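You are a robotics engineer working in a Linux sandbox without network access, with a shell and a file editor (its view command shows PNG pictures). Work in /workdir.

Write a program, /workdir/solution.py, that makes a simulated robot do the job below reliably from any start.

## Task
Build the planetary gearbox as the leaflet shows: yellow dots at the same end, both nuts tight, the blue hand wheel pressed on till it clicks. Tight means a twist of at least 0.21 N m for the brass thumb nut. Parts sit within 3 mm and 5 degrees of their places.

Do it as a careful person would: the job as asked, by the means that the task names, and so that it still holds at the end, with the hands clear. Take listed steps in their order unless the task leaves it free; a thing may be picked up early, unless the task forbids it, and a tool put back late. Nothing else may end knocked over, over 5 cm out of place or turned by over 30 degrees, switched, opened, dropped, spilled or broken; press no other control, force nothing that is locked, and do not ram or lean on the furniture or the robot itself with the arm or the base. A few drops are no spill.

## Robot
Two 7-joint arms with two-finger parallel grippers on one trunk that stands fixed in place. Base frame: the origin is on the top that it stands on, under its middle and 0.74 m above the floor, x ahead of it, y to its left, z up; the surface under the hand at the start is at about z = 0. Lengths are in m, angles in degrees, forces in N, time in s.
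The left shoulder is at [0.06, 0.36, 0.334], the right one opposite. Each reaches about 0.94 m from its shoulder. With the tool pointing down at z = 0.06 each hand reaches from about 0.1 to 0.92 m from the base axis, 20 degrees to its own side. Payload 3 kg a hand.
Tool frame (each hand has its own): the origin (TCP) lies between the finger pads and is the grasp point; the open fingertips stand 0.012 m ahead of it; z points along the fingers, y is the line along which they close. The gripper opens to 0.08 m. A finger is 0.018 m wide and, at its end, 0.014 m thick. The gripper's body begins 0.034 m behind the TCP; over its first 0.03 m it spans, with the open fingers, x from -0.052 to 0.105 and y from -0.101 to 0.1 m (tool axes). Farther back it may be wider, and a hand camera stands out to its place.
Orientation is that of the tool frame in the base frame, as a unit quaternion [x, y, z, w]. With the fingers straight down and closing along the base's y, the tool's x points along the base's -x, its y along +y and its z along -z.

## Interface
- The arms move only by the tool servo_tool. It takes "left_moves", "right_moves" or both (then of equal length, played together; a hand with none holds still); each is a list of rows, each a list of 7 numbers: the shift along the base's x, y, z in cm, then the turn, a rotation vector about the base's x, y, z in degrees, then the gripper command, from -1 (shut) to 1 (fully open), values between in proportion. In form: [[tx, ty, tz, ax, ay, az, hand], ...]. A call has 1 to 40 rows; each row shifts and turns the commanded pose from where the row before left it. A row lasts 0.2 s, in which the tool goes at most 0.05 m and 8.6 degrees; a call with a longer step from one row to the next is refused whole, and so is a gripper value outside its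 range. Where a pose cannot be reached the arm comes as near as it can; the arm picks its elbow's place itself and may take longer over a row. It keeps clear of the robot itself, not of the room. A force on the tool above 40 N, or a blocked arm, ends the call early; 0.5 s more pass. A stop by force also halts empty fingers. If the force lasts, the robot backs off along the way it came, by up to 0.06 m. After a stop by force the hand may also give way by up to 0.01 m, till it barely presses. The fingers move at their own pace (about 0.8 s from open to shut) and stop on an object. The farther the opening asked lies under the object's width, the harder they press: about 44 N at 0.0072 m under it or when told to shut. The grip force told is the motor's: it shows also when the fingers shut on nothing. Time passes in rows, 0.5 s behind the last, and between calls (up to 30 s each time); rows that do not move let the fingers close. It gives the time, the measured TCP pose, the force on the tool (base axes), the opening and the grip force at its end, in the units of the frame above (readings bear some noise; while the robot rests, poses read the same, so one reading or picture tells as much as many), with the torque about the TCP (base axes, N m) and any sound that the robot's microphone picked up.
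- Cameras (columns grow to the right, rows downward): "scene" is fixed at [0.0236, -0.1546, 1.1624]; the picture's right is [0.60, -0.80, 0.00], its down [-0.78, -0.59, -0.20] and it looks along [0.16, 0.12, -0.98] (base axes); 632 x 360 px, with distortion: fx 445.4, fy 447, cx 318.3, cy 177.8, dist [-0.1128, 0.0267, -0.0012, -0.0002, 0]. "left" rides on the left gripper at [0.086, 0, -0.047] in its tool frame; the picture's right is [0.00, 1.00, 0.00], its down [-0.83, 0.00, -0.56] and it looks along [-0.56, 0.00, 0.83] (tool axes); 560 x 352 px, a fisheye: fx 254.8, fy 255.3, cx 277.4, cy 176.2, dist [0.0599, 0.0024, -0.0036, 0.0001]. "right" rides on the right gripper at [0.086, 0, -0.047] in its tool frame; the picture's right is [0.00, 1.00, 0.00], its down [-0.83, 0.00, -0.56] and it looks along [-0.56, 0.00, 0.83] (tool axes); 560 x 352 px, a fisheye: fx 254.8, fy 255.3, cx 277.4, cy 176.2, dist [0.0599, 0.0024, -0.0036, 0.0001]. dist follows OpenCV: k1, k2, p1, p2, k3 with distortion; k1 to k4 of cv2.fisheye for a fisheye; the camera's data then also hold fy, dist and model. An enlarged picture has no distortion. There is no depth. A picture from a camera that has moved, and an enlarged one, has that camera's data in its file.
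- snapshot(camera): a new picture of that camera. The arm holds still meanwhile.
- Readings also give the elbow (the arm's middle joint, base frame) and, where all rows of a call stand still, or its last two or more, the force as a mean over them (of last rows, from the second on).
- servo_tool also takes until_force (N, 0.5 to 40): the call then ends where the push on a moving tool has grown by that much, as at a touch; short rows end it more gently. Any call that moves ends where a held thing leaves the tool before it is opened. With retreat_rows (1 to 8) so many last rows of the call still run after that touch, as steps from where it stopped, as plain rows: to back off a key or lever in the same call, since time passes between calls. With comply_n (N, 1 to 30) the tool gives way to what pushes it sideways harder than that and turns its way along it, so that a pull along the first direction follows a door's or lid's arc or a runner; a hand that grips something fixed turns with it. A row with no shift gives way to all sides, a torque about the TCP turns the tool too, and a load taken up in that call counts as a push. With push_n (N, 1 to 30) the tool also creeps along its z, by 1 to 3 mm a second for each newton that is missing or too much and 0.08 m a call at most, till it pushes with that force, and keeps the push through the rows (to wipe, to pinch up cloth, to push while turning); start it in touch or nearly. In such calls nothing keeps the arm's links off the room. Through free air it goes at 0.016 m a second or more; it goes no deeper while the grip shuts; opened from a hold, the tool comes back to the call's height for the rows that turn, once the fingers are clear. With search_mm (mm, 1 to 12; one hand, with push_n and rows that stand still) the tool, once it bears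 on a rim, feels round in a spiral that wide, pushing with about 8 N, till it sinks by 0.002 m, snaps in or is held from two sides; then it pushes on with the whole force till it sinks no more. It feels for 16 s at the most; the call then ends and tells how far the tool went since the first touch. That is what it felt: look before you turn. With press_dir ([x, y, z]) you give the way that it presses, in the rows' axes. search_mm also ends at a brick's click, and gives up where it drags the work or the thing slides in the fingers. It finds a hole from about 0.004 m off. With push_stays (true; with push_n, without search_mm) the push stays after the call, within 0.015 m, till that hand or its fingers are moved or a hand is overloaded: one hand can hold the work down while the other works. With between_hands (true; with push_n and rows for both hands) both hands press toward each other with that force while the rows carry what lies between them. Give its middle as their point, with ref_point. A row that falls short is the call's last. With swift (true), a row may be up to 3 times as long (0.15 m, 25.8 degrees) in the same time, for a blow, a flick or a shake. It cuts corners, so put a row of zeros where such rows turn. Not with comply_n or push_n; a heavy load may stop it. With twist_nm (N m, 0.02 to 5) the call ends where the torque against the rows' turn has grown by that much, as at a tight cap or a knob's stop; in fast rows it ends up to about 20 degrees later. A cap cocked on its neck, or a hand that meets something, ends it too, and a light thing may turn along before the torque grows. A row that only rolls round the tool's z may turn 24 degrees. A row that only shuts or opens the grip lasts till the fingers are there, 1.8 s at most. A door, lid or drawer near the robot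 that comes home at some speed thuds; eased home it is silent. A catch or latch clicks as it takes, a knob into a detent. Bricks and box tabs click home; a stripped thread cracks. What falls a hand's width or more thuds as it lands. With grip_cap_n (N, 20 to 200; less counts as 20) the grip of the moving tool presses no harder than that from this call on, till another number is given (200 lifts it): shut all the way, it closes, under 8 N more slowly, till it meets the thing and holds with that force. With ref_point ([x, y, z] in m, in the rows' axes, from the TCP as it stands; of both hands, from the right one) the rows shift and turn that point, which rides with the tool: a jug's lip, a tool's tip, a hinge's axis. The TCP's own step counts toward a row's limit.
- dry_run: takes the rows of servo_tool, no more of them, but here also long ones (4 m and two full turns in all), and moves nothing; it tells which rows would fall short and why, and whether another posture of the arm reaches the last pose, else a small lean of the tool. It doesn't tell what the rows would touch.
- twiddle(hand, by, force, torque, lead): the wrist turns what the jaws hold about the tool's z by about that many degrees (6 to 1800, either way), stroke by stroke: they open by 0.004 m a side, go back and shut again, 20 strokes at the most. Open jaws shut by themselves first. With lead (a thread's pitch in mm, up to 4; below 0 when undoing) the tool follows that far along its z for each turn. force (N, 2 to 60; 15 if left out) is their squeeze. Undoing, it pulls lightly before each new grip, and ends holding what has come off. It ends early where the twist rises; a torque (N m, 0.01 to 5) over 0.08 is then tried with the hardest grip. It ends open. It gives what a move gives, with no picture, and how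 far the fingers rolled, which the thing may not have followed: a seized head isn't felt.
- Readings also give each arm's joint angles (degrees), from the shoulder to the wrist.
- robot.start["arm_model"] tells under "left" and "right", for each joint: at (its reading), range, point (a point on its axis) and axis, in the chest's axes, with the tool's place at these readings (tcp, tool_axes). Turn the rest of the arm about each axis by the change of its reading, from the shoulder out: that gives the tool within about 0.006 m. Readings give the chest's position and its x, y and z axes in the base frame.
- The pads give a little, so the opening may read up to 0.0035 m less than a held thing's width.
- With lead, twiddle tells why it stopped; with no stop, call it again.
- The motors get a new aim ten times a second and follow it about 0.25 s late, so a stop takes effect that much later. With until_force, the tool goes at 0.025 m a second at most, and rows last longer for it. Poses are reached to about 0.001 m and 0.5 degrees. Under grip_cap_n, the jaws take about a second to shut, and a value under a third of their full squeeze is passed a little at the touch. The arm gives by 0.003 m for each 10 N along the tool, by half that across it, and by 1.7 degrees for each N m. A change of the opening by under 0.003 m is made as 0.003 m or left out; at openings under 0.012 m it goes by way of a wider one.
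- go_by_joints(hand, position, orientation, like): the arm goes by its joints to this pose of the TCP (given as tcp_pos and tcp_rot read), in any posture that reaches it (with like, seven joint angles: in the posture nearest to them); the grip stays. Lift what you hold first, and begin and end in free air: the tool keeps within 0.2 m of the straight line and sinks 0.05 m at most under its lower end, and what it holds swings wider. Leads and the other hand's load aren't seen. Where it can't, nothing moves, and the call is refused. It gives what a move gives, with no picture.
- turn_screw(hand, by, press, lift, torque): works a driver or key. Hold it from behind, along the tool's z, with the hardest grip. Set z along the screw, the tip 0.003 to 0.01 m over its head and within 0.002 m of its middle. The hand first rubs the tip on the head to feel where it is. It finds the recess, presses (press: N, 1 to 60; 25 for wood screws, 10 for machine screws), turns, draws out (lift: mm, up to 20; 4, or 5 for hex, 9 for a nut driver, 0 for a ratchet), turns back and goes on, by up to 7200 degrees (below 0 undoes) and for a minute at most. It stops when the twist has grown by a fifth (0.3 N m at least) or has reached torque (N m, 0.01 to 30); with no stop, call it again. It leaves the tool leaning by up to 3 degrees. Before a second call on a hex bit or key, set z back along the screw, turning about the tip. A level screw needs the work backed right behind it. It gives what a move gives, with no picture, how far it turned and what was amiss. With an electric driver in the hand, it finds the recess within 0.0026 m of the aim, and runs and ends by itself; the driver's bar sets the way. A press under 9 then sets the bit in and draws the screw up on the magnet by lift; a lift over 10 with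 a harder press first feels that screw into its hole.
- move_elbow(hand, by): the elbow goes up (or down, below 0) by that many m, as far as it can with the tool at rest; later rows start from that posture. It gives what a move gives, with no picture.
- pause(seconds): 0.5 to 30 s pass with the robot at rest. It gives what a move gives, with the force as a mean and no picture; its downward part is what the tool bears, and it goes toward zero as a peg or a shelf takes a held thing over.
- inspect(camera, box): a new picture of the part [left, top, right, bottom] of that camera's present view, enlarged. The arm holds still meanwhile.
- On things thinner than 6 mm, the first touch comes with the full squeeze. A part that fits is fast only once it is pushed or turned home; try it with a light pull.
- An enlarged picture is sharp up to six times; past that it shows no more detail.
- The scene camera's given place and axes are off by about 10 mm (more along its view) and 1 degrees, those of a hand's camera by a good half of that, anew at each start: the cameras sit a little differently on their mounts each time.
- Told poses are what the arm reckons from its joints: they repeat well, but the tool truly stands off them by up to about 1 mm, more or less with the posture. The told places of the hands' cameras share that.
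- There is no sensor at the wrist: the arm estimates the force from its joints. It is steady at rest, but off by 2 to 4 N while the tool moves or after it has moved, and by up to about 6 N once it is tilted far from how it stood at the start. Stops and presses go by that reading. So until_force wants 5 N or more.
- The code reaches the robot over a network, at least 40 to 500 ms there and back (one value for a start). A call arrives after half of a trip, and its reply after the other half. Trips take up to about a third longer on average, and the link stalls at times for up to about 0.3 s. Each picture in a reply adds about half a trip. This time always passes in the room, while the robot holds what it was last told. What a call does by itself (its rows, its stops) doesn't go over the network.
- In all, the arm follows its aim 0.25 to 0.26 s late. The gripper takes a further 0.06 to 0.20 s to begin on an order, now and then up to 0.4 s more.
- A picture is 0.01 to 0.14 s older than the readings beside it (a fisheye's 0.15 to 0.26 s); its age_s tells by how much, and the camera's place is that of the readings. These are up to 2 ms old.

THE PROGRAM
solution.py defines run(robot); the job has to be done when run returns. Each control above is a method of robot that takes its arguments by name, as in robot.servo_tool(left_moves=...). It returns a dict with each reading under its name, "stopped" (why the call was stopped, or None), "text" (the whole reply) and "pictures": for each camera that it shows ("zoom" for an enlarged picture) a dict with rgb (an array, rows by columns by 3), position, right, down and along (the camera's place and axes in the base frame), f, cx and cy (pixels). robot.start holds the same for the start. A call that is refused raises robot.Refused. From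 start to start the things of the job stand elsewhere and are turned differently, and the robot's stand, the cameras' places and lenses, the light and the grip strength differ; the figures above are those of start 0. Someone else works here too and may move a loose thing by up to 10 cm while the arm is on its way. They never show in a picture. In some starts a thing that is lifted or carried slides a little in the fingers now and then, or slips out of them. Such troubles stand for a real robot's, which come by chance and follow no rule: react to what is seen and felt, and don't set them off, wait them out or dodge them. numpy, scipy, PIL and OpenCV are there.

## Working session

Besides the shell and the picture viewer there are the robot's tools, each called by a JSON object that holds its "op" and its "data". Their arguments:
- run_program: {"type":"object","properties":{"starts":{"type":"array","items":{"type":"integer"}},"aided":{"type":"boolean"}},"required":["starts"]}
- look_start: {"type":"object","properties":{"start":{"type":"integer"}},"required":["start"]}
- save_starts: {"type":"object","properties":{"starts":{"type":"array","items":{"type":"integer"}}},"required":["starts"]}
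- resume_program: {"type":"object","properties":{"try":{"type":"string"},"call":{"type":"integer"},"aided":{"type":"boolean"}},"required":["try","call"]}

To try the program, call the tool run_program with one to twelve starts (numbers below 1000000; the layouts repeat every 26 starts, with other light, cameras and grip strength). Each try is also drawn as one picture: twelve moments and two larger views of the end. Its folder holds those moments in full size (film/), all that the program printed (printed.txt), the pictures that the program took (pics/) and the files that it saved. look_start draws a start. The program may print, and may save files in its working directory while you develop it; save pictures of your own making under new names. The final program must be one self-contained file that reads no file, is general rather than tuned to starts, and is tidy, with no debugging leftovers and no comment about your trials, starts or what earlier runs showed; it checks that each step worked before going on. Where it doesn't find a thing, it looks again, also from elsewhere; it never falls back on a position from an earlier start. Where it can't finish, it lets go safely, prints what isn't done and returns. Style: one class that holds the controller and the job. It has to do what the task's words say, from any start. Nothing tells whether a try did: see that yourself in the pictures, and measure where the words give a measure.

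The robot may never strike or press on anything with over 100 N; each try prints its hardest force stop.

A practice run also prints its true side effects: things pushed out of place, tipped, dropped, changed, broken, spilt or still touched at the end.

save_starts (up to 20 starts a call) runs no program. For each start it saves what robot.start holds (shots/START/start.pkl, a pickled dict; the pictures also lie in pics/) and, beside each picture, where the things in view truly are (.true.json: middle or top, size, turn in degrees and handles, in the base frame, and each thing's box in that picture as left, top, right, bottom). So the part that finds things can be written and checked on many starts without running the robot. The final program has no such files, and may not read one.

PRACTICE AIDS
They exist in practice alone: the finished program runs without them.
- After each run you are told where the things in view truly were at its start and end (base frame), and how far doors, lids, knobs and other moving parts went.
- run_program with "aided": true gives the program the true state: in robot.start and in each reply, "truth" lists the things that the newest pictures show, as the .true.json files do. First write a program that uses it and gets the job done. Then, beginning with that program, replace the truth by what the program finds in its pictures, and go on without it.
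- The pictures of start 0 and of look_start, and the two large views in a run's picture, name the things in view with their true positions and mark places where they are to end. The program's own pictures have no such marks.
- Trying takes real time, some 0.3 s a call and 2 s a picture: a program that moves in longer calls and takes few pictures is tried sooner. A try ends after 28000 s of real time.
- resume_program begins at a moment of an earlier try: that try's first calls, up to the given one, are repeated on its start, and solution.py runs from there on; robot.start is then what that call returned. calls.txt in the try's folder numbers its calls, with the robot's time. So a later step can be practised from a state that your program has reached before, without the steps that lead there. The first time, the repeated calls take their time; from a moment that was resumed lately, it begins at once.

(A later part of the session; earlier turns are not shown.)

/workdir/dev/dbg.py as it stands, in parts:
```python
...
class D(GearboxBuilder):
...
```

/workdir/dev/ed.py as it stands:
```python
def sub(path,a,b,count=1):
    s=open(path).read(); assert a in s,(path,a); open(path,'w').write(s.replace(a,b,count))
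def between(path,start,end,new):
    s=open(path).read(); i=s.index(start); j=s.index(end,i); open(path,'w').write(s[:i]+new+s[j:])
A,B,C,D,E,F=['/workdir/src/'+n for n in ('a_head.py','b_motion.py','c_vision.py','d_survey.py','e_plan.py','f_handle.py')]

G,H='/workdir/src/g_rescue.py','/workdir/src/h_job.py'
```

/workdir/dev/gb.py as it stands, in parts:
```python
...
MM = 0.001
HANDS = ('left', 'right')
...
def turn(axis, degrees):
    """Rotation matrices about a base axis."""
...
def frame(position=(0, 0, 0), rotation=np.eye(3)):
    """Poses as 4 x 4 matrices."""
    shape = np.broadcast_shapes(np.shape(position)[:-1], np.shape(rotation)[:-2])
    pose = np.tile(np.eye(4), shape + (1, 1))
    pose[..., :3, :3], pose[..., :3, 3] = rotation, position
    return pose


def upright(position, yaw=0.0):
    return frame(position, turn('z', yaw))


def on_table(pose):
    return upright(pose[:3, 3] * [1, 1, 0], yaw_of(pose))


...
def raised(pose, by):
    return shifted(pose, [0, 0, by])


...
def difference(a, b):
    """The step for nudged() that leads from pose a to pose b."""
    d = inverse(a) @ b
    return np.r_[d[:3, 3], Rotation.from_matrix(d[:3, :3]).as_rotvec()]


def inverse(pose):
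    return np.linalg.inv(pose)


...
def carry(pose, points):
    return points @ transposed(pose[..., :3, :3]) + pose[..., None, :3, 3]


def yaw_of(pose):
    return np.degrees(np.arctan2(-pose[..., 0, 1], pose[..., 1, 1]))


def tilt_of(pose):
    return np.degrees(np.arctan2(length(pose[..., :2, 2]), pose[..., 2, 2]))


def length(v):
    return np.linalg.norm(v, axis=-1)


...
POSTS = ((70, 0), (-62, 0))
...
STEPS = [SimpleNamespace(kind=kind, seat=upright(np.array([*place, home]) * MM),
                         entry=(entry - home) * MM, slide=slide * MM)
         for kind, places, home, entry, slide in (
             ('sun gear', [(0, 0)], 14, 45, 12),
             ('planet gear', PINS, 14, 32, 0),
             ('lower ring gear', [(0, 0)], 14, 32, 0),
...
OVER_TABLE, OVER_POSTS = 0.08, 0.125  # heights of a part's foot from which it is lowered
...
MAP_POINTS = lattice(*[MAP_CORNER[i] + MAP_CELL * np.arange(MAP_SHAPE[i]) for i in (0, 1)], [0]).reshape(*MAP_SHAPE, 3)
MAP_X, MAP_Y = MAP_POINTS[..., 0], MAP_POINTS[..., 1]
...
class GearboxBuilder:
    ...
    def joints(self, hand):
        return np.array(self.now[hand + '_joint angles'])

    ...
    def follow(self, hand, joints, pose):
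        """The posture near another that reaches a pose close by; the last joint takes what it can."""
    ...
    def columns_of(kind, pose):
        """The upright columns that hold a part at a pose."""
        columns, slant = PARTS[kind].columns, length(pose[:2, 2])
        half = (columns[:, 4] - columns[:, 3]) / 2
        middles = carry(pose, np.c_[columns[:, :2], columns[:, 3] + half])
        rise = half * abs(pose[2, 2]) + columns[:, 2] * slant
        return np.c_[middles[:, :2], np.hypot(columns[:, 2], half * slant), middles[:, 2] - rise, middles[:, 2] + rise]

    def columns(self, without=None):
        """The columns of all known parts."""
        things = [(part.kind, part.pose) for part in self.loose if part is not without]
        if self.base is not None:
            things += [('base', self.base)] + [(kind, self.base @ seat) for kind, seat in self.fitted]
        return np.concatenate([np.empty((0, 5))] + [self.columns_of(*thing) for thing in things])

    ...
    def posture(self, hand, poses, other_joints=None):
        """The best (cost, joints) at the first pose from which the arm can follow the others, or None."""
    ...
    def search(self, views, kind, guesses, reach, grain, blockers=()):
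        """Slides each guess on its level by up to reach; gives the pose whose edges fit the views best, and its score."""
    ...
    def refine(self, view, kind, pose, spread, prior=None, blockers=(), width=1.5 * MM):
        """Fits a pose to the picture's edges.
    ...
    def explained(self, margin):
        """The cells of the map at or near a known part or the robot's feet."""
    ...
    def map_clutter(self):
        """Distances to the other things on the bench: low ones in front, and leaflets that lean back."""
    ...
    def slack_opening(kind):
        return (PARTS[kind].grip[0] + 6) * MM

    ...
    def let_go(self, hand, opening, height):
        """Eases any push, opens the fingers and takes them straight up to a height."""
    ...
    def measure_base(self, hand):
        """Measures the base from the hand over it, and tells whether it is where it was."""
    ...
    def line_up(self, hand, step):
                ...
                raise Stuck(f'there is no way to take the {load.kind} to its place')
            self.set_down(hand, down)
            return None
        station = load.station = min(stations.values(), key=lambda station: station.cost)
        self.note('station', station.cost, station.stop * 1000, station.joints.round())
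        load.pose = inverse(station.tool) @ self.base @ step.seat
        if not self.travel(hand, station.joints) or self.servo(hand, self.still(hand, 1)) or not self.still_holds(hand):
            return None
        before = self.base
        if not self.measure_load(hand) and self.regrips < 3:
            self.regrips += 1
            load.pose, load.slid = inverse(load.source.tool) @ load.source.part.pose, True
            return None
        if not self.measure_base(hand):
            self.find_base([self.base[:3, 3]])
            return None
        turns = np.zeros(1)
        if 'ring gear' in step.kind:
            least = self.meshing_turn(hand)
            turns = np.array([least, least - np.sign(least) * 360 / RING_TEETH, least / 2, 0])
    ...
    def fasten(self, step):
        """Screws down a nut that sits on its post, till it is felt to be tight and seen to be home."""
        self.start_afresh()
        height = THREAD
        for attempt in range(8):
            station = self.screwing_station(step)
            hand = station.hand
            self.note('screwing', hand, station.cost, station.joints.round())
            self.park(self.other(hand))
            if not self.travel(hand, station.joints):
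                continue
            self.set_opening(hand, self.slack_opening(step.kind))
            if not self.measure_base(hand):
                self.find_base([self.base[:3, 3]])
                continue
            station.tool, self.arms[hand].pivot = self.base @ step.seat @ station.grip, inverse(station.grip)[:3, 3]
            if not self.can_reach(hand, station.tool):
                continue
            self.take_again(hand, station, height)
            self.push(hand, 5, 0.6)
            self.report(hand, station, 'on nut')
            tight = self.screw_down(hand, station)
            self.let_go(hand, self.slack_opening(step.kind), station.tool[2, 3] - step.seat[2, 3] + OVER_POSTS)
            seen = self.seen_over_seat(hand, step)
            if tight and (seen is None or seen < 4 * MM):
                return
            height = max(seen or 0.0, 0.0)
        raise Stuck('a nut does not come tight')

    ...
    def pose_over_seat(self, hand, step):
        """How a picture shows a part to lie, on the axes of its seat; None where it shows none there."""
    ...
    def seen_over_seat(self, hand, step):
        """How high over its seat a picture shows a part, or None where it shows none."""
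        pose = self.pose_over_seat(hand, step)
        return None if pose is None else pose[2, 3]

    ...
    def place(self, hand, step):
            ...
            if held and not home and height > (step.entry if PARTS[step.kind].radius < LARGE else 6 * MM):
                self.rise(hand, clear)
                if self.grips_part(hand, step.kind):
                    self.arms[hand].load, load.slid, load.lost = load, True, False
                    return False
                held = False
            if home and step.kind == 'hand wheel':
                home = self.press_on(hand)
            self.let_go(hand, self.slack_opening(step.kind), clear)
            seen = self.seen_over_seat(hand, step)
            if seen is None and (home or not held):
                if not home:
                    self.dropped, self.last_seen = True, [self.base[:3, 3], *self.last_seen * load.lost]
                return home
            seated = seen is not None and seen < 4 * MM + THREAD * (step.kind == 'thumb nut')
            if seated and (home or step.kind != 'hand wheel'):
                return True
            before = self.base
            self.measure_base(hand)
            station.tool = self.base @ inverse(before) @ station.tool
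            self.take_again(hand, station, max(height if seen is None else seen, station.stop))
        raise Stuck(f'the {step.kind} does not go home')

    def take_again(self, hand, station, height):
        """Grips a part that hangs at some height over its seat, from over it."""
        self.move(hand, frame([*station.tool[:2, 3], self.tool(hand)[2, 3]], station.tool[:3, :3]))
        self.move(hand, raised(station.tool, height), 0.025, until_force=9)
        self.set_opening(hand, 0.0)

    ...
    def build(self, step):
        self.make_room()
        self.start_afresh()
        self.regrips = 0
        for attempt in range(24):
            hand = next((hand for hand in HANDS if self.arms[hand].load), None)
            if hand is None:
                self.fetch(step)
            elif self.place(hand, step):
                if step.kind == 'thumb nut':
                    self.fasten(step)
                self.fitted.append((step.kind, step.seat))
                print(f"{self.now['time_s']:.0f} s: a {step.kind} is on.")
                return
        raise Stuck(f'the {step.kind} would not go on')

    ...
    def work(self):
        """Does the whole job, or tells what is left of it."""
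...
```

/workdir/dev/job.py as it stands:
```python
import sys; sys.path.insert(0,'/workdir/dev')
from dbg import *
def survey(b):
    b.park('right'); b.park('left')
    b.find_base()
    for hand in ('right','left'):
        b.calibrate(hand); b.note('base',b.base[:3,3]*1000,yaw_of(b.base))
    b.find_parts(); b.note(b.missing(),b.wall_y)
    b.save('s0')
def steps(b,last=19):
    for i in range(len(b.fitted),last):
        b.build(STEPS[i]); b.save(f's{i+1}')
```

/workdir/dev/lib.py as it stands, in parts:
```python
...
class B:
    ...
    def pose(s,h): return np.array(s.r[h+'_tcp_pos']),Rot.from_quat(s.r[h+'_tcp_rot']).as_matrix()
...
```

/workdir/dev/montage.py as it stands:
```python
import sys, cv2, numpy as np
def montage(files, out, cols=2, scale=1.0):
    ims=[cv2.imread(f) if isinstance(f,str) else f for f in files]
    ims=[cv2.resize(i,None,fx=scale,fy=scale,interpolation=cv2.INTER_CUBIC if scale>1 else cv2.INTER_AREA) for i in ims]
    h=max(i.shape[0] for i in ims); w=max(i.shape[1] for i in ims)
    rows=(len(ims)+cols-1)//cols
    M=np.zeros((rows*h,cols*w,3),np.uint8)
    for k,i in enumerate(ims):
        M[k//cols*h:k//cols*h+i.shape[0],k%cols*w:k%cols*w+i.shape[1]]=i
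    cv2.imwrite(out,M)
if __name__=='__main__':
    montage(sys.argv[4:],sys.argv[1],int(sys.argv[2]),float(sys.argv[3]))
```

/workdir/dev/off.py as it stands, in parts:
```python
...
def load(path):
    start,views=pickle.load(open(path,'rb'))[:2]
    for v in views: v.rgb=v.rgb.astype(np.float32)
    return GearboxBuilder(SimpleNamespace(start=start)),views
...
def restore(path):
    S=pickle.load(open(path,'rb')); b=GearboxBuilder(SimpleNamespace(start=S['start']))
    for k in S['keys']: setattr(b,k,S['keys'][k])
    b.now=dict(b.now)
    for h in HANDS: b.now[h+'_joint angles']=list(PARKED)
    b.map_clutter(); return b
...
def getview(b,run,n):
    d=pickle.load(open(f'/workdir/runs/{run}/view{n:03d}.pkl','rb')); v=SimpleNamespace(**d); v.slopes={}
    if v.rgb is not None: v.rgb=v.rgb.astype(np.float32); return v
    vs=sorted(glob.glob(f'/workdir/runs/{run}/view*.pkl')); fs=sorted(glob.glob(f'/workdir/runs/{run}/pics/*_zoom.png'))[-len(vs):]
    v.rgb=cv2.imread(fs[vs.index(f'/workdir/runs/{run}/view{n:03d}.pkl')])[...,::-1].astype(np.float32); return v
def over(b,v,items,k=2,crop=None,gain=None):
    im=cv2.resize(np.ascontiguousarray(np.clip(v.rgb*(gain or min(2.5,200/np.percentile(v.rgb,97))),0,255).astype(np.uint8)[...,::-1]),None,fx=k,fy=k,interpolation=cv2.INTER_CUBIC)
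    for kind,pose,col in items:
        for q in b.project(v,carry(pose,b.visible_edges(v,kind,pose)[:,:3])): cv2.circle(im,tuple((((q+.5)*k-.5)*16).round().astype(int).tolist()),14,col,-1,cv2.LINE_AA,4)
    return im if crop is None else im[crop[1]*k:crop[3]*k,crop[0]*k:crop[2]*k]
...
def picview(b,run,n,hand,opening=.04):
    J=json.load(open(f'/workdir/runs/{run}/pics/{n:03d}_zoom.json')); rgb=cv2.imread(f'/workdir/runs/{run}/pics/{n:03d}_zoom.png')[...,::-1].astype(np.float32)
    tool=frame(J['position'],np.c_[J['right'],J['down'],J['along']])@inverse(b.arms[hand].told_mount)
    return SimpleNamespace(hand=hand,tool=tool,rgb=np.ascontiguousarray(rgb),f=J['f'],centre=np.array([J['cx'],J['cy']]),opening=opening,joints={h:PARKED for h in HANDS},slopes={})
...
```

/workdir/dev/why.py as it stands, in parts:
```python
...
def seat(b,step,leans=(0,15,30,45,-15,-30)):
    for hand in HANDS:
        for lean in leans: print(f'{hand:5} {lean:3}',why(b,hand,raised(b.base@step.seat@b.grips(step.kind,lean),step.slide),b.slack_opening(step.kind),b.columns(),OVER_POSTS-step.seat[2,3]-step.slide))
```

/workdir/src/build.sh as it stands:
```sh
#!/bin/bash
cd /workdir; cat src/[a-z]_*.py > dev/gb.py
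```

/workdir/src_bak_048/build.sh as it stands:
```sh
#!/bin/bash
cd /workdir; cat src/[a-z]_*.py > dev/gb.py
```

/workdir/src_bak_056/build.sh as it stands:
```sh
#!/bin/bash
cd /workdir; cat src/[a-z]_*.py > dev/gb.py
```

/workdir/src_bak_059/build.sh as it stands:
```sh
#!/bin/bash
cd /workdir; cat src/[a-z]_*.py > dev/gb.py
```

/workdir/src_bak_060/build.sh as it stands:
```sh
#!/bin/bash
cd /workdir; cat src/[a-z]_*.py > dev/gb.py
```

```bash
cd /workdir; cat > /tmp/t1.py <<'E'
import sys; sys.path.insert(0,'dev')
from off import *
b=restore('runs/062_start1008/s0.pkl')
b.fitted=[(s.kind,s.seat) for s in STEPS[:14]]
v=picview(b,'060_start1008',507,'right',.046)
bl=[b.columns_of(k,b.base@s) for k,s in b.fitted]
p=b.search([v],'base',b.base@upright([0,0,0],np.arange(-6,7.)),.015,1*MM,bl).pose
f=b.refine(v,'base',p,(0.003, 0.003, 0.0005, 0.15, 0.15, 2),blockers=bl,width=2*MM)
print(f.pose[:3,3]*1000,yaw_of(f.pose),f.support,v.tool[:3,3]*1000,yaw_of(v.tool),tilt_of(v.tool))
pickle.dump(on_table(f.pose),open('dev/base1008.pkl','wb'))
E
python3 /tmp/t1.py
cat > solution.py <<'E'
import os; os.environ['OMP_NUM_THREADS']='1'; os.environ['OPENBLAS_NUM_THREADS']='1'
import sys; sys.path.insert(0,'/workdir/dev')
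from job import *
def run(robot):
    b=D(robot,'/workdir/runs/062_start1008/s0.pkl'); b.robot.n=482; b.limit=7000
    b.fitted=[(s.kind,s.seat) for s in STEPS[:14]]
    part=next(p for p in b.loose if p.kind=='bearing bridge')
    b.loose=[p for p in b.loose if p.kind in ('ball bearing','thumb nut','hand wheel')]
    b.base=pickle.load(open('/workdir/dev/base1008.pkl','rb'))
    b.bare|=b.seen&(length(MAP_POINTS-[.3,-.1,0])<.45)&~b.explained(0.018)&(MAP_X<.5)&(MAP_X>.1)&(MAP_Y<.34)&(MAP_Y>-.55); b.map_clutter()
    for h in HANDS: b.arms[h].aim=b.tool(h)
    arm,step=b.arms['right'],STEPS[14]; arm.opening=0.0
    tool=raised(b.tool('right'),-(step.entry+.004))
    held=inverse(tool)@b.base@step.seat
    src=part.pose@inverse(held)
    q=b.posture('right',[raised(src,OVER_TABLE),src])[1]
    st=SimpleNamespace(tool=tool,stop=0.0,joints=b.follow('right',b.joints('right'),raised(tool,OVER_POSTS-step.seat[2,3])),cost=0)
    arm.load=SimpleNamespace(kind=step.kind,pose=held,detour=False,slid=False,lost=False,station=st,source=SimpleNamespace(joints=q,tool=src,part=part))
    real=b.line_up
    def once(hand,step):
        b.line_up=real; return st
    b.line_up=once
    b.last=15; b.work()
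E
bash src/build.sh
```

```text
[268.75 -82.26  -0.05] -94.6346621863163 0.9757989 [274.38 -20.4  152.3 ] 80.31727426946253 179.6648103719021
```

{"op": "resume_program", "data": {"try": "060_start1008", "call": 482, "aided": true}}

```text
start 1008: the program ran to its end; ended at 912 s after 36 calls; force stops 0; side effects: none; picture: runs/063_start1008/film.png
truly, at the start (base frame, m): gearbox base middle [0.267, -0.083, 0.049], turned -95.0 degrees; sun gear middle [0.265, 0.078, 0.01], turned 97.0 degrees; planet gear middle [0.156, 0.029, 0.01], turned 19.0 degrees; planet gear middle [0.205, 0.186, 0.01], turned 54.0 degrees; planet gear middle [0.145, 0.253, 0.01], turned -32.0 degrees; planet gear middle [0.207, 0.123, 0.01], turned -157.0 degrees; planet gear middle [0.287, 0.206, 0.01], turned -153.0 degrees; planet gear middle [0.253, 0.289, 0.01], turned -144.0 degrees; lower ring gear middle [0.409, 0.21, 0.032], turned 18.0 degrees; upper ring gear middle [0.423, -0.36, 0.027], turned 86.0 degrees; pin bridge middle [0.445, -0.005, 0.013], turned -104.0 degrees; bearing bridge middle [0.448, -0.196, 0.004], turned -61.0 degrees; spacer sleeve middle [0.175, -0.247, 0.013], turned -92.0 degrees; spacer sleeve middle [0.201, -0.449, 0.013], turned 120.0 degrees; spacer sleeve middle [0.278, -0.241, 0.013], turned -174.0 degrees; spacer sleeve middle [0.299, -0.282, 0.013], turned -129.0 degrees
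truly, at the end (base frame, m): gearbox base middle [0.267, -0.083, 0.049], turned -95.0 degrees; sun gear middle [0.267, -0.083, 0.024], turned 85.0 degrees; planet gear middle [0.265, -0.11, 0.024], turned -44.0 degrees; planet gear middle [0.245, -0.067, 0.056], turned -2.0 degrees; planet gear middle [0.291, -0.071, 0.024], turned -141.0 degrees; planet gear middle [0.264, -0.11, 0.056], turned 167.0 degrees; planet gear middle [0.291, -0.071, 0.056], turned 143.0 degrees; lower ring gear middle [0.267, -0.083, 0.046], turned -33.0 degrees; upper ring gear middle [0.266, -0.083, 0.073], turned 110.0 degrees; pin bridge middle [0.267, -0.087, 0.052], turned -95.0 degrees; bearing bridge middle [0.267, -0.086, 0.076], turned -95.0 degrees; spacer sleeve middle [0.261, -0.153, 0.059], turned -87.0 degrees; spacer sleeve middle [0.272, -0.021, 0.059], turned 58.0 degrees; spacer sleeve middle [0.261, -0.152, 0.026], turned -169.0 degrees; ball bearing middle [0.086, -0.08, 0.006], turned -72.0 degrees; brass thumb nut middle [0.176, -0.309, 0.008], turned -163.0 degrees
907 s: a bearing bridge is on.
Stopped, because dev stop. Not done: ball bearing, thumb nut, thumb nut, hand wheel.
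```

```bash
cd /workdir; cat runs/063_start1008/log.txt; ls runs/063_start1008/*.jpg; python3 - <<'E'
import sys; sys.path.insert(0,'dev')
from off import *
fs=sorted(glob.glob('runs/063_start1008/fit*.jpg'))
ims=[cv2.resize(cv2.imread(f),(480,480)) for f in fs][:8]
while len(ims)%4: ims.append(ims[0]*0)
cv2.imwrite('/tmp/m.png',np.vstack([np.hstack(ims[i:i+4]) for i in range(0,len(ims),4)]))
E
```

```text
[482 835s 5r] above [ 0.   0.  32.8 -0.   0.   0. ] [-0.8, 0.3, 1.3] [-0.06, -0.09, 0.18] 46.5
[483 843s 13r] down [-0.5   0.2  21.7  -0.   -0.   -0.07] [-0.1, -0.1, 2.1] [-0.07, -0.04, 0.14] 46.5
[484 847s 26r] down [-0.3  -0.3  17.2   0.18 -0.14 -0.32] [-1.0, -1.0, 4.6] [-0.11, -0.16, 0.19] 46.5
[485 850s 38r] down [-0.5  -0.7  16.    0.02 -0.16 -0.32] [-1.4, -0.8, 5.1] [-0.11, -0.18, 0.25] 46.5
[486 850s 44r] seated [-1.34 -2.28 14.98 -1.08  8.7  -0.87] 0.64
[487 857s 67r] levelled [-2.0, -1.2, -0.8] [-0.19, -0.14, -0.08] 0.05
[488 857s 73r] seated [ 0.44  0.76 23.52  0.07  0.3  -1.07] 0.61
[490 862s 92r]   TRUTH new gearbox base [267. -83.  49.] [0.18, 0.11, 0.098] tcp [ 446.6 -193.6   93.5]
[492 866s 94r]   TRUTH new bearing bridge [ 448. -197.   29.] [0.155, 0.047, 0.008] tcp [ 445.9 -193.2   38.8]
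[493 867s 98r]   stop: stopped in row 15 (right hand): the force on the tool changed by as much as was asked; the comm
[493 867s 98r]   TRUTH new bearing bridge [ 448. -197.    4.] [0.155, 0.047, 0.008] tcp [ 446.3 -193.3   13.3]
[495 875s 102r] PLAN bearing bridge right 2.76 False [ 446.62 -191.99] [  19.    8.    4.  152.   -2.   20. -113.]
[498 879s 106r] close bearing bridge [ 0.28 -1.18  0.  ] 1.0
[501 883s 109r] at grip [ 0.1  -0.33 -0.4 ]
[502 885s 110r] gripped 46.8 37.0 [-0.3, 1.1, 1.6]
[503 887s 112r] station 2.41 0.0 [ 50. -11.   4. 166.   2.  25. -53.]
[506 891s 116r]   true load [ 3.92  0.72 -3.8 ] [155.  47.   8.] {'yaw': -95.0, 'tilt': 0, 'foot_top_z': [0.125, 0.134]}
[507 891s 118r] in hand 0 [-0.25 -0.22  0.15 -0.55 -0.06 -0.05] 0.78
[507 891s 118r] in hand 1 [-0.26 -0.23  0.13 -0.51 -0.07 -0.05] 0.78
[507 891s 118r] in hand 2 [-0.54 -0.31 -0.24  0.41 -0.62  0.19] 0.77
[507 891s 118r] in hand 3 [-3.39 -2.48 -3.86  0.13 -0.62 -0.66] 0.34
[507 891s 119r] in hand 4 [-0.56 -0.26  0.03 -3.42  7.41 -6.12] 0.47
[507 891s 119r] in hand 5 [-0.91 -0.65  0.35 -1.61  3.4  -2.2 ] 0.5
[507 891s 119r] in hand 6 [ 0.49  0.22 -0.11  1.23 -3.39  2.24] 0.5
[507 891s 119r] in hand 7 [  1.08   0.44  -0.01   2.77  -7.23 -11.44] 0.35
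[508 891s 122r] base [ 0.44 -1.67  0.22  0.06 -0.05 -0.03] 0.93
[508 891s 122r] turns [0.] 0
[510 895s 124r] above [-0.13  0.13 32.65 -0.06 -0.19 -0.21] [0.1, 1.6, -0.6] [-0.25, -0.12, 0.0] 46.8
[511 898s 127r] down [-0.13 -0.07 21.35 -0.06 -0.19 -0.21] [-0.8, 1.6, 2.7] [-0.18, -0.14, -0.04] 46.5
[512 902s 134r] down [-0.23  0.43  2.05 -0.06 -0.19 -0.21] [0.9, 1.4, 0.7] [-0.12, -0.13, -0.06] 46.5
[513 903s 141r] down [-0.43  0.53 -0.35 -0.04 -0.35 -0.2 ] [0.4, 2.1, 7.1] [-0.16, 0.07, -0.05] 46.5
[516 907s 148r] seated [-0.06  0.26  0.   -0.37 -0.1  -0.01] 0.94
[516 907s 148r] saved s15 148
[516 907s 148r] TROUBLE Traceback (most recent call last):
  File "/workdir/dev/gb.py", line 2061, in work
    self.build(step)
    ~~~~~~~~~~^^^^^^
  File "/workdir/dev/dbg.py", line 39, in build
    if i>=getattr(s,'last',99): raise Stuck('dev stop')
                                ^^^^^^^^^^^^^^^^^^^^^^^
RuntimeError: dev stop

runs/063_start1008/fit486.jpg
runs/063_start1008/fit488.jpg
runs/063_start1008/fit498.jpg
runs/063_start1008/fit507.jpg
runs/063_start1008/fit508.jpg
runs/063_start1008/fit516.jpg
```

View /tmp/m.png

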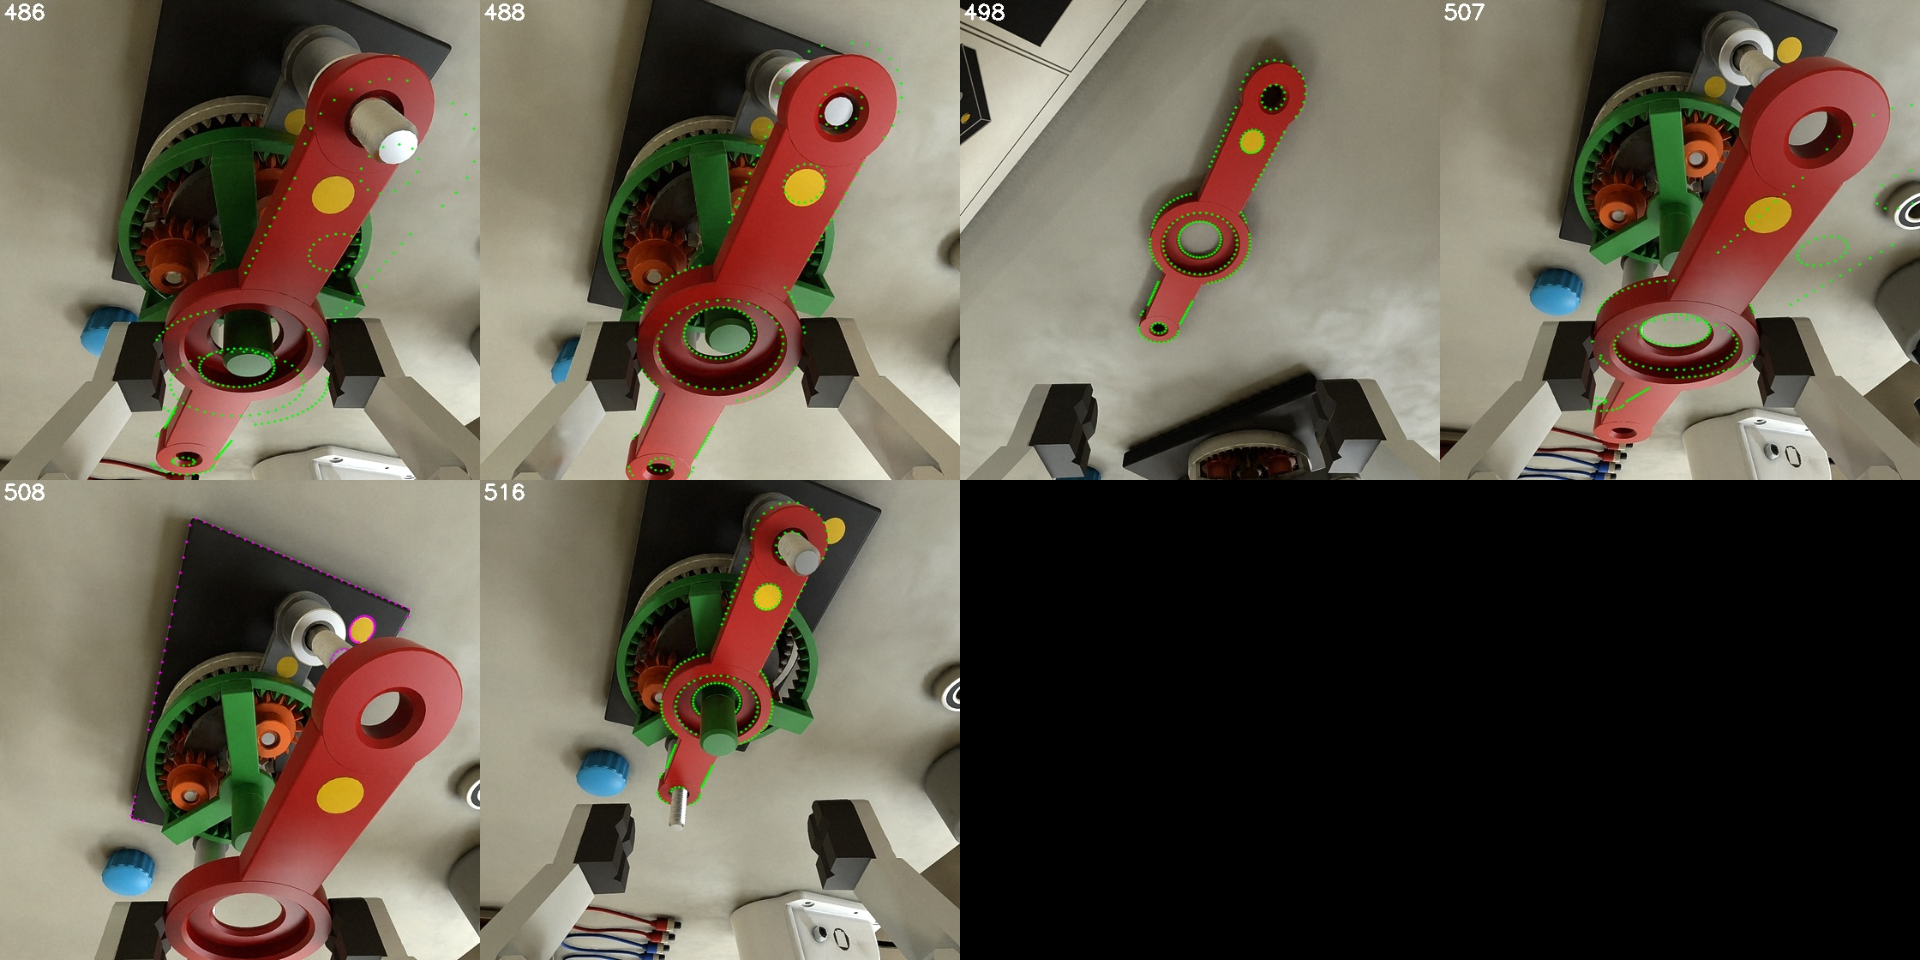

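```bash
cd /workdir
python3 - <<'E'
import sys; sys.path.insert(0,'dev')
from off import *
b=restore('runs/062_start1008/s0.pkl')
b.fitted=[(s.kind,s.seat) for s in STEPS[:14]]
v=picview(b,'060_start1008',530,'right',.046)
bl=[b.columns_of(k,b.base@s) for k,s in b.fitted]
p=b.search([v],'base',b.base@upright([0,0,0],np.arange(-6,7.)),.015,1*MM,bl).pose
f=b.refine(v,'base',p,(0.003, 0.003, 0.0005, 0.15, 0.15, 2),blockers=bl,width=2*MM)
print(f.pose[:3,3]*1000,yaw_of(f.pose),f.support,v.tool[:3,3]*1000,yaw_of(v.tool),tilt_of(v.tool))
pickle.dump((on_table(f.pose),v.tool),open('dev/base1008.pkl','wb'))
E
cat > solution.py <<'E'
import os; os.environ['OMP_NUM_THREADS']='1'; os.environ['OPENBLAS_NUM_THREADS']='1'
import sys; sys.path.insert(0,'/workdir/dev')
from job import *
def run(robot):
    b=D(robot,'/workdir/runs/062_start1008/s0.pkl'); b.robot.n=497; b.limit=7000
    b.fitted=[(s.kind,s.seat) for s in STEPS[:14]]
    part=next(p for p in b.loose if p.kind=='bearing bridge')
    b.loose=[p for p in b.loose if p.kind in ('ball bearing','thumb nut','hand wheel')]
    b.base,hover=pickle.load(open('/workdir/dev/base1008.pkl','rb'))
    b.bare|=b.seen&(length(MAP_POINTS-[.3,-.1,0])<.45)&~b.explained(0.018)&(MAP_X<.5)&(MAP_X>.1)&(MAP_Y<.34)&(MAP_Y>-.55); b.map_clutter()
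    for h in HANDS: b.arms[h].aim=b.tool(h)
    arm,step=b.arms['right'],STEPS[14]; arm.opening=0.0
    tool=raised(hover,-(OVER_POSTS-step.seat[2,3]))
    held=inverse(tool)@b.base@step.seat
    src=part.pose@inverse(held)
    q=b.posture('right',[raised(src,OVER_TABLE),src])[1]
    st=SimpleNamespace(tool=tool,stop=0.0,joints=b.follow('right',b.joints('right'),hover),cost=0)
    arm.load=SimpleNamespace(kind=step.kind,pose=held,detour=False,slid=False,lost=False,station=st,source=SimpleNamespace(joints=q,tool=src,part=part))
    real,low=b.line_up,b.lower
    def once(hand,step):
        b.line_up=real; return st
    def lower(*a):
        b.lower=low; return False
    b.line_up,b.lower=once,lower
    b.last=15; b.work()
E
```

```text
[268.42 -81.5    0.19] -94.63439385504508 0.73999184 [269.01 -81.61 138.28] 104.55458596264863 179.69319717623307
```

{"op": "resume_program", "data": {"try": "060_start1008", "call": 497, "aided": true}}

```text
start 1008: the program ran to its end; ended at 965 s after 55 calls; force stops 0; side effects: none; picture: runs/064_start1008/film.png
truly, at the start (base frame, m): gearbox base middle [0.267, -0.083, 0.049], turned -95.0 degrees; sun gear middle [0.265, 0.078, 0.01], turned 97.0 degrees; planet gear middle [0.156, 0.029, 0.01], turned 19.0 degrees; planet gear middle [0.205, 0.186, 0.01], turned 54.0 degrees; planet gear middle [0.145, 0.253, 0.01], turned -32.0 degrees; planet gear middle [0.207, 0.123, 0.01], turned -157.0 degrees; planet gear middle [0.287, 0.206, 0.01], turned -153.0 degrees; planet gear middle [0.253, 0.289, 0.01], turned -144.0 degrees; lower ring gear middle [0.409, 0.21, 0.032], turned 18.0 degrees; upper ring gear middle [0.423, -0.36, 0.027], turned 86.0 degrees; pin bridge middle [0.445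, -0.005, 0.013], turned -104.0 degrees; bearing bridge middle [0.448, -0.196, 0.004], turned -61.0 degrees; spacer sleeve middle [0.175, -0.247, 0.013], turned -92.0 degrees; spacer sleeve middle [0.201, -0.449, 0.013], turned 120.0 degrees; spacer sleeve middle [0.278, -0.241, 0.013], turned -174.0 degrees; spacer sleeve middle [0.299, -0.282, 0.013], turned -129.0 degrees
truly, at the end (base frame, m): gearbox base middle [0.255, -0.083, 0.049], turned -98.0 degrees; sun gear middle [0.255, -0.083, 0.024], turned 78.0 degrees; planet gear middle [0.234, -0.067, 0.024], turned 73.0 degrees; planet gear middle [0.234, -0.066, 0.056], turned -3.0 degrees; planet gear middle [0.28, -0.073, 0.024], turned -142.0 degrees; planet gear middle [0.252, -0.11, 0.056], turned 165.0 degrees; planet gear middle [0.281, -0.073, 0.056], turned 143.0 degrees; lower ring gear middle [0.256, -0.083, 0.046], turned -37.0 degrees; upper ring gear middle [0.256, -0.083, 0.073], turned 107.0 degrees; pin bridge middle [0.255, -0.087, 0.052], turned -98.0 degrees; bearing bridge middle [0.255, -0.088, 0.089], turned -98.0 degrees; spacer sleeve middle [0.265, -0.022, 0.059], turned 52.0 degrees; spacer sleeve middle [0.265, -0.022, 0.026], turned -147.0 degrees; ball bearing middle [0.086, -0.08, 0.006], turned -72.0 degrees; brass thumb nut middle [0.176, -0.309, 0.008], turned -163.0 degrees; brass thumb nut middle [0.354, -0.492, 0.008], turned 76.0 degrees
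Stopped, because a bearing bridge was not found. Not done: bearing bridge, ball bearing, thumb nut, thumb nut, hand wheel.
```

```bash
cd /workdir; cut -c1-200 runs/064_start1008/log.txt | head -60; cat > dev/mont.py <<'E'
import sys,glob,cv2,numpy as np
run=sys.argv[1]; ns=[int(x) for x in sys.argv[2:]]
fs=[f'/workdir/runs/{run}/fit{n:03d}.jpg' for n in ns] if ns else sorted(glob.glob(f'/workdir/runs/{run}/fit*.jpg'))[:8]
ims=[cv2.resize(cv2.imread(f),(420,420)) for f in fs]
c=min(4,len(ims))
while len(ims)%c: ims.append(ims[0]*0)
cv2.imwrite('/tmp/m.png',np.vstack([np.hstack(ims[i:i+c]) for i in range(0,len(ims),c)]))
E
python3 dev/mont.py 064_start1008
```

```text
[497 870s 5r] above [-0.81 -2.79 14.52  0.85  0.07 -0.4 ] [-0.6, 0.6, 5.4] [-0.05, -0.17, 0.09] 46.5
[498 870s 37r]   stop: stopped in row 3 (right hand): the held thing left the tool; the commanded pose is now the meas
[501 879s 44r] seated [ 0.08  0.29 -0.01 -0.12 -0.15 -0.24] 0.34
[502 879s 48r]   TRUTH new gearbox base [255. -83.  49.] [0.18, 0.11, 0.098] tcp [353.8 -80.2 285.4]
[551 960s 109r] TROUBLE Traceback (most recent call last):
  File "/workdir/dev/gb.py", line 2061, in work
    self.build(step)
    ~~~~~~~~~~^^^^^^
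  File "/workdir/dev/dbg.py", line 40, in build
    super().build(step); s.save(f's{i+1}')
    ~~~~~~~~~~~~~^^^^^^
  File "/workdir/dev/gb.py", line 2026, in build
    self.fetch(step)
    ~~~~~~~~~~^^^^^^
  File "/workdir/dev/gb.py", line 1988, in fetch
    raise Stuck(f'a {step.kind} was not found')
RuntimeError: a bearing bridge was not found
```

View /tmp/m.png

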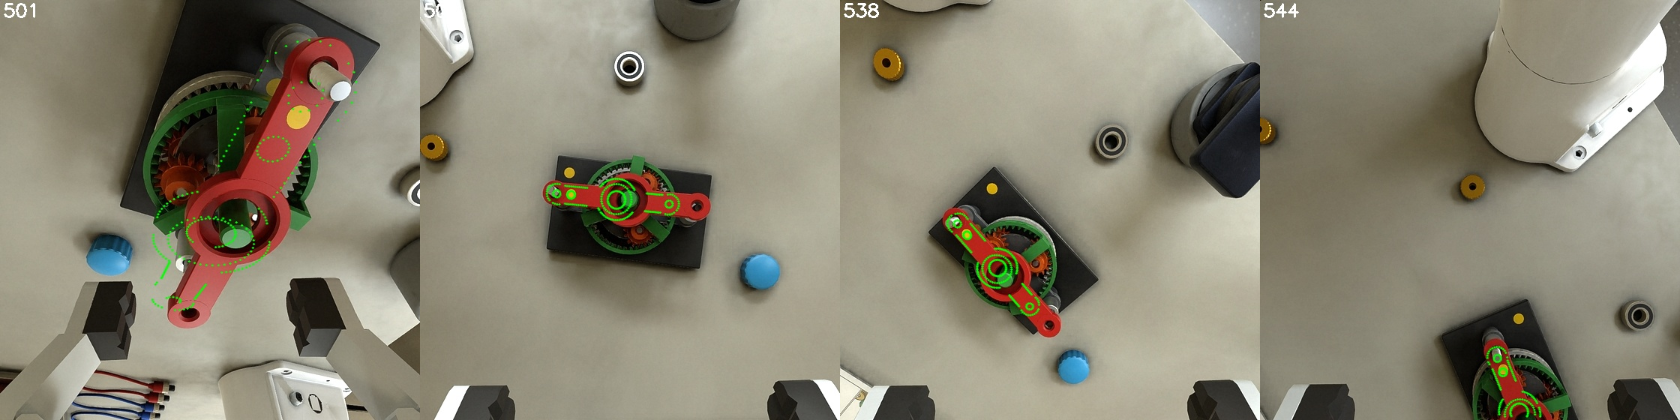

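```bash
cd /workdir; cat > /tmp/t2.py <<'E'
import sys; sys.path.insert(0,'dev')
from off import *
b=restore('runs/062_start1008/s0.pkl')
b.fitted=[(s.kind,s.seat) for s in STEPS[:14]]; b.loose=[]
b.base=pickle.load(open('dev/base1008.pkl','rb'))[0]
v=getview(b,'064_start1008',501)
b.look=lambda *a:v
b.note=lambda *w:print(*w)
print(b.measure_base('right'),b.base[:3,3]*1000,yaw_of(b.base))
t=time.time(); p=b.pose_over_seat('right',STEPS[14]); print(time.time()-t)
step=STEPS[14]; seat=b.base@step.seat
blockers = [b.columns_of('base', b.base)[:6], b.columns()[b.columns()[:, 3] > 0.005]]
out=[]
for z in (12,15,18,21):
  g=raised(seat,z*MM)@upright([0,0,0],np.arange(-10,11,2.))[:,None]@frame(rotation=turn('y',np.arange(6,16,1.5)))
  f=b.search([v],step.kind,g.reshape(-1,4,4),.01,.6*MM,blockers); r=b.refine(v,step.kind,f.pose,(.002,.002,.002,3,3,3),blockers=blockers)
  print(z,f.score,difference(seat,r.pose)*U,r.support,carry(inverse(seat)@r.pose,np.c_[POSTS,[0,0]]*MM)*1000); out.append(r)
r=max(out,key=lambda r:r.support)
cv2.imwrite('/tmp/m.png',over(b,v,[('base',b.base,(255,0,255)),(step.kind,r.pose,(0,255,0))],k=1))
E
python3 /tmp/t2.py
```

```text
base [  2.92 -12.07   0.05   0.03  -0.12  -3.88] 0.7149157
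True [256.15 -83.43   0.  ] -98.53611338901142
seated [-0.08 -0.97 13.18  0.23 10.4   0.26] 0.9475983
3.6175520420074463
12 0.7888469769846028 [ 0.17 -0.77 13.5   0.65 10.28  0.33] 0.95652175 [[ 69.04  -0.29   1.01]
 [-60.84  -1.18  24.56]]
15 0.786784395071525 [ 0.2  -0.73 13.56  0.7  10.25  0.34] 0.95652175 [[ 69.09  -0.24   1.1 ]
 [-60.8   -1.16  24.59]]
18 0.6660642302121466 [ 3.93  0.84 17.14  1.38  8.56  0.86] 0.7063264 [[ 73.15   2.01   6.73]
 [-57.37  -0.2   26.36]]
21 0.600693124456325 [ 6.18  2.83 20.72  0.38  6.31  2.54] 0.56700915 [[ 75.68   5.95  13.04]
 [-55.39   0.07  27.52]]
```

View /tmp/m.png

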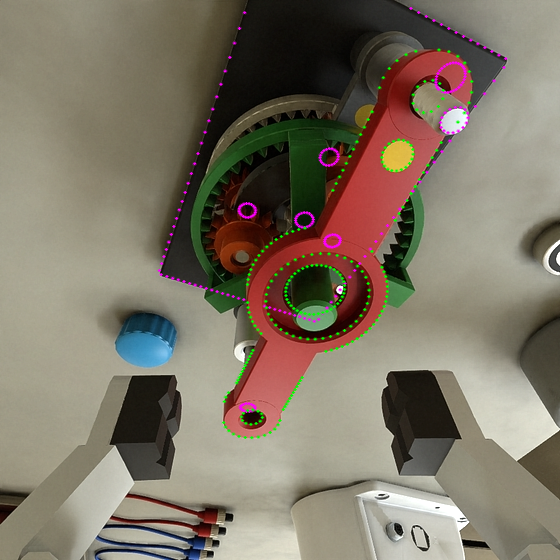

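```bash
cd /workdir; python3 - <<'E'
import sys; sys.path.insert(0,'dev')
from ed import *
sub(F,"""            self.let_go(hand, self.slack_opening(step.kind), clear)
            seen = self.seen_over_seat(hand, step)
            if seen is None and (home""","""            self.let_go(hand, self.slack_opening(step.kind), clear)
            if not home:
                grip = inverse(self.base) @ station.tool
                self.measure_base(hand)
                station.tool = self.base @ grip
            seen = self.seen_over_seat(hand, step)
            if seen is None and (home""")
sub(F,"""            before = self.base
            self.measure_base(hand)
            station.tool = self.base @ inverse(before) @ station.tool
            self.take_again(""","""            self.take_again(""")
sub(H,"""s: a {step.kind} is on.""","""s: {step.kind} fitted.""")
E
bash src/build.sh
```

```text
(no output)
```

{"op": "resume_program", "data": {"try": "060_start1008", "call": 497, "aided": true}}

```text
start 1008: the program ran to its end; ended at 954 s after 42 calls; force stops 0; side effects: none; picture: runs/065_start1008/film.png
truly, at the start (base frame, m): gearbox base middle [0.267, -0.083, 0.049], turned -95.0 degrees; sun gear middle [0.265, 0.078, 0.01], turned 97.0 degrees; planet gear middle [0.156, 0.029, 0.01], turned 19.0 degrees; planet gear middle [0.205, 0.186, 0.01], turned 54.0 degrees; planet gear middle [0.145, 0.253, 0.01], turned -32.0 degrees; planet gear middle [0.207, 0.123, 0.01], turned -157.0 degrees; planet gear middle [0.287, 0.206, 0.01], turned -153.0 degrees; planet gear middle [0.253, 0.289, 0.01], turned -144.0 degrees; lower ring gear middle [0.409, 0.21, 0.032], turned 18.0 degrees; upper ring gear middle [0.423,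 -0.36, 0.027], turned 86.0 degrees; pin bridge middle [0.445, -0.005, 0.013], turned -104.0 degrees; bearing bridge middle [0.448, -0.196, 0.004], turned -61.0 degrees; spacer sleeve middle [0.175, -0.247, 0.013], turned -92.0 degrees; spacer sleeve middle [0.201, -0.449, 0.013], turned 120.0 degrees; spacer sleeve middle [0.278, -0.241, 0.013], turned -174.0 degrees; spacer sleeve middle [0.299, -0.282, 0.013], turned -129.0 degrees
truly, at the end (base frame, m): gearbox base middle [0.257, -0.085, 0.049], turned -97.0 degrees; planet gear middle [0.254, -0.111, 0.024], turned -45.0 degrees; planet gear middle [0.236, -0.068, 0.056], turned -3.0 degrees; planet gear middle [0.282, -0.074, 0.024], turned -141.0 degrees; planet gear middle [0.254, -0.111, 0.056], turned 167.0 degrees; planet gear middle [0.282, -0.074, 0.056], turned 144.0 degrees; lower ring gear middle [0.257, -0.085, 0.046], turned -36.0 degrees; upper ring gear middle [0.258, -0.084, 0.073], turned 109.0 degrees; pin bridge middle [0.257, -0.089, 0.052], turned -97.0 degrees; bearing bridge middle [0.257, -0.089, 0.076], turned -97.0 degrees; spacer sleeve middle [0.248, -0.154, 0.059], turned -91.0 degrees; spacer sleeve middle [0.265, -0.023, 0.059], turned 74.0 degrees; spacer sleeve middle [0.249, -0.154, 0.026], turned -171.0 degrees; spacer sleeve middle [0.265, -0.023, 0.026], turned -146.0 degrees; ball bearing middle [0.086, -0.08, 0.006], turned -72.0 degrees; brass thumb nut middle [0.176, -0.309, 0.008], turned -163.0 degrees
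949 s: bearing bridge fitted.
Stopped, because dev stop. Not done: ball bearing, thumb nut, thumb nut, hand wheel.
```

```bash
cd /workdir; cut -c1-170 runs/065_start1008/log.txt | grep -v "in hand [1-7]" | head -40; grep -h "seated" runs/057*/log.txt | awk '{print $NF}' | sort -n | head -20 | tr '\n' ' '
```

```text
[497 870s 4r] above [-0.81 -2.79 14.52  0.85  0.07 -0.4 ] [-0.6, 0.6, 5.4] [-0.05, -0.17, 0.09] 46.5
[498 870s 34r]   stop: stopped in row 3 (right hand): the held thing left the tool; the commanded pose is now the meas
[501 879s 38r] base [  4.29 -11.     0.32   0.13  -0.08  -2.25] 0.69
[502 879s 43r] seated [-0.04 -0.21 13.47 -1.11 10.29 -0.11] 0.82
[506 891s 63r] down [ 0.3   0.01 12.72 -0.2   0.02 -0.21] [-2.3, 0.2, 6.4] [-0.23, 0.04, 0.1] 46.8
[507 891s 68r] seated [ 0.06  1.05 14.44 -0.56 10.56 -1.  ] 0.79
[508 898s 95r] levelled [0.9, 1.9, -0.7] [-0.16, -0.03, -0.1] 0.05
[509 898s 101r] seated [-0.03  0.43 24.2  -0.32  1.39 -0.89] 0.84
[511 903s 118r]   TRUTH new gearbox base [257. -85.  49.] [0.18, 0.11, 0.098] tcp [ 446.7 -191.7   93.1]
[513 907s 119r]   TRUTH new bearing bridge [ 450. -196.   30.] [0.155, 0.047, 0.008] tcp [ 447.3 -191.8   37.9]
[514 908s 123r]   stop: stopped in row 14 (right hand): the force on the tool changed by as much as was asked; the comm
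[514 908s 123r]   TRUTH new bearing bridge [ 450. -196.    5.] [0.155, 0.047, 0.008] tcp [ 447.3 -192.    12.6]
[516 916s 126r] PLAN bearing bridge right 3.72 False [ 446.62 -191.99] [  19.    8.    4.  152.   -2.   20. -113.]
[519 919s 129r] close bearing bridge [ 1.7 -0.3  0. ] 0.99
[522 923s 132r] at grip [-0.02  0.09 -0.1 ]
[523 925s 133r] gripped 46.5 36.9 [-0.1, 2.7, 0.4]
[524 927s 135r] station 3.17 0.0 [ -8. -29.  74. 164.  51.  37. -83.]
[526 931s 139r]   true load [ 2.97  1.27 -3.71] [155.  47.   8.] {'yaw': -97.0, 'tilt': 0, 'foot_top_z': [0.125, 0.133]}
[527 931s 140r] in hand 0 [-0.52 -0.38 -0.15 -0.57 -0.08 -0.24] 0.78
[528 931s 144r] base [-0.11  0.54  0.21 -0.02 -0.03 -0.05] 0.92
[528 931s 145r] turns [0.] 0
[530 935s 146r] above [-0.06 -0.25 33.25 -0.08 -0.04 -0.17] [-0.1, 1.0, 0.3] [-0.06, -0.05, 0.06] 46.3
[531 938s 151r] down [-0.16 -0.05 21.15 -0.17  0.03 -0.17] [-4.1, 3.1, 0.8] [-0.17, -0.07, 0.07] 46.3
[532 942s 163r] down [-0.26  0.15 10.25 -0.17  0.03 -0.17] [-1.8, 2.7, 1.6] [-0.13, 0.11, 0.15] 46.3
[533 944s 171r] down [-0.36  0.15  4.35 -0.17  0.03 -0.17] [-2.5, -0.2, 1.9] [0.04, -0.06, 0.13] 46.3
[534 946s 179r] down [-0.36  0.25  0.85 -0.17  0.03 -0.17] [-3.6, 1.2, 1.8] [-0.03, 0.11, 0.18] 46.3
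[537 949s 185r] seated [-0.03 -0.15 -0.08 -0.36 -0.13 -0.02] 0.95
[537 949s 185r] saved s15 185
[537 949s 185r] TROUBLE Traceback (most recent call last):
  File "/workdir/dev/gb.py", line 2062, in work
    self.build(step)
    ~~~~~~~~~~^^^^^^
  File "/workdir/dev/dbg.py", line 39, in build
    if i>=getattr(s,'last',99): raise Stuck('dev stop')
                                ^^^^^^^^^^^^^^^^^^^^^^^
RuntimeError: dev stop

0.21 0.24 0.4 0.43 0.52 0.56 0.66 0.67 0.67 0.69 0.69 0.69 0.69 0.7 0.71 0.71 0.73 0.73 0.73 0.73 
```

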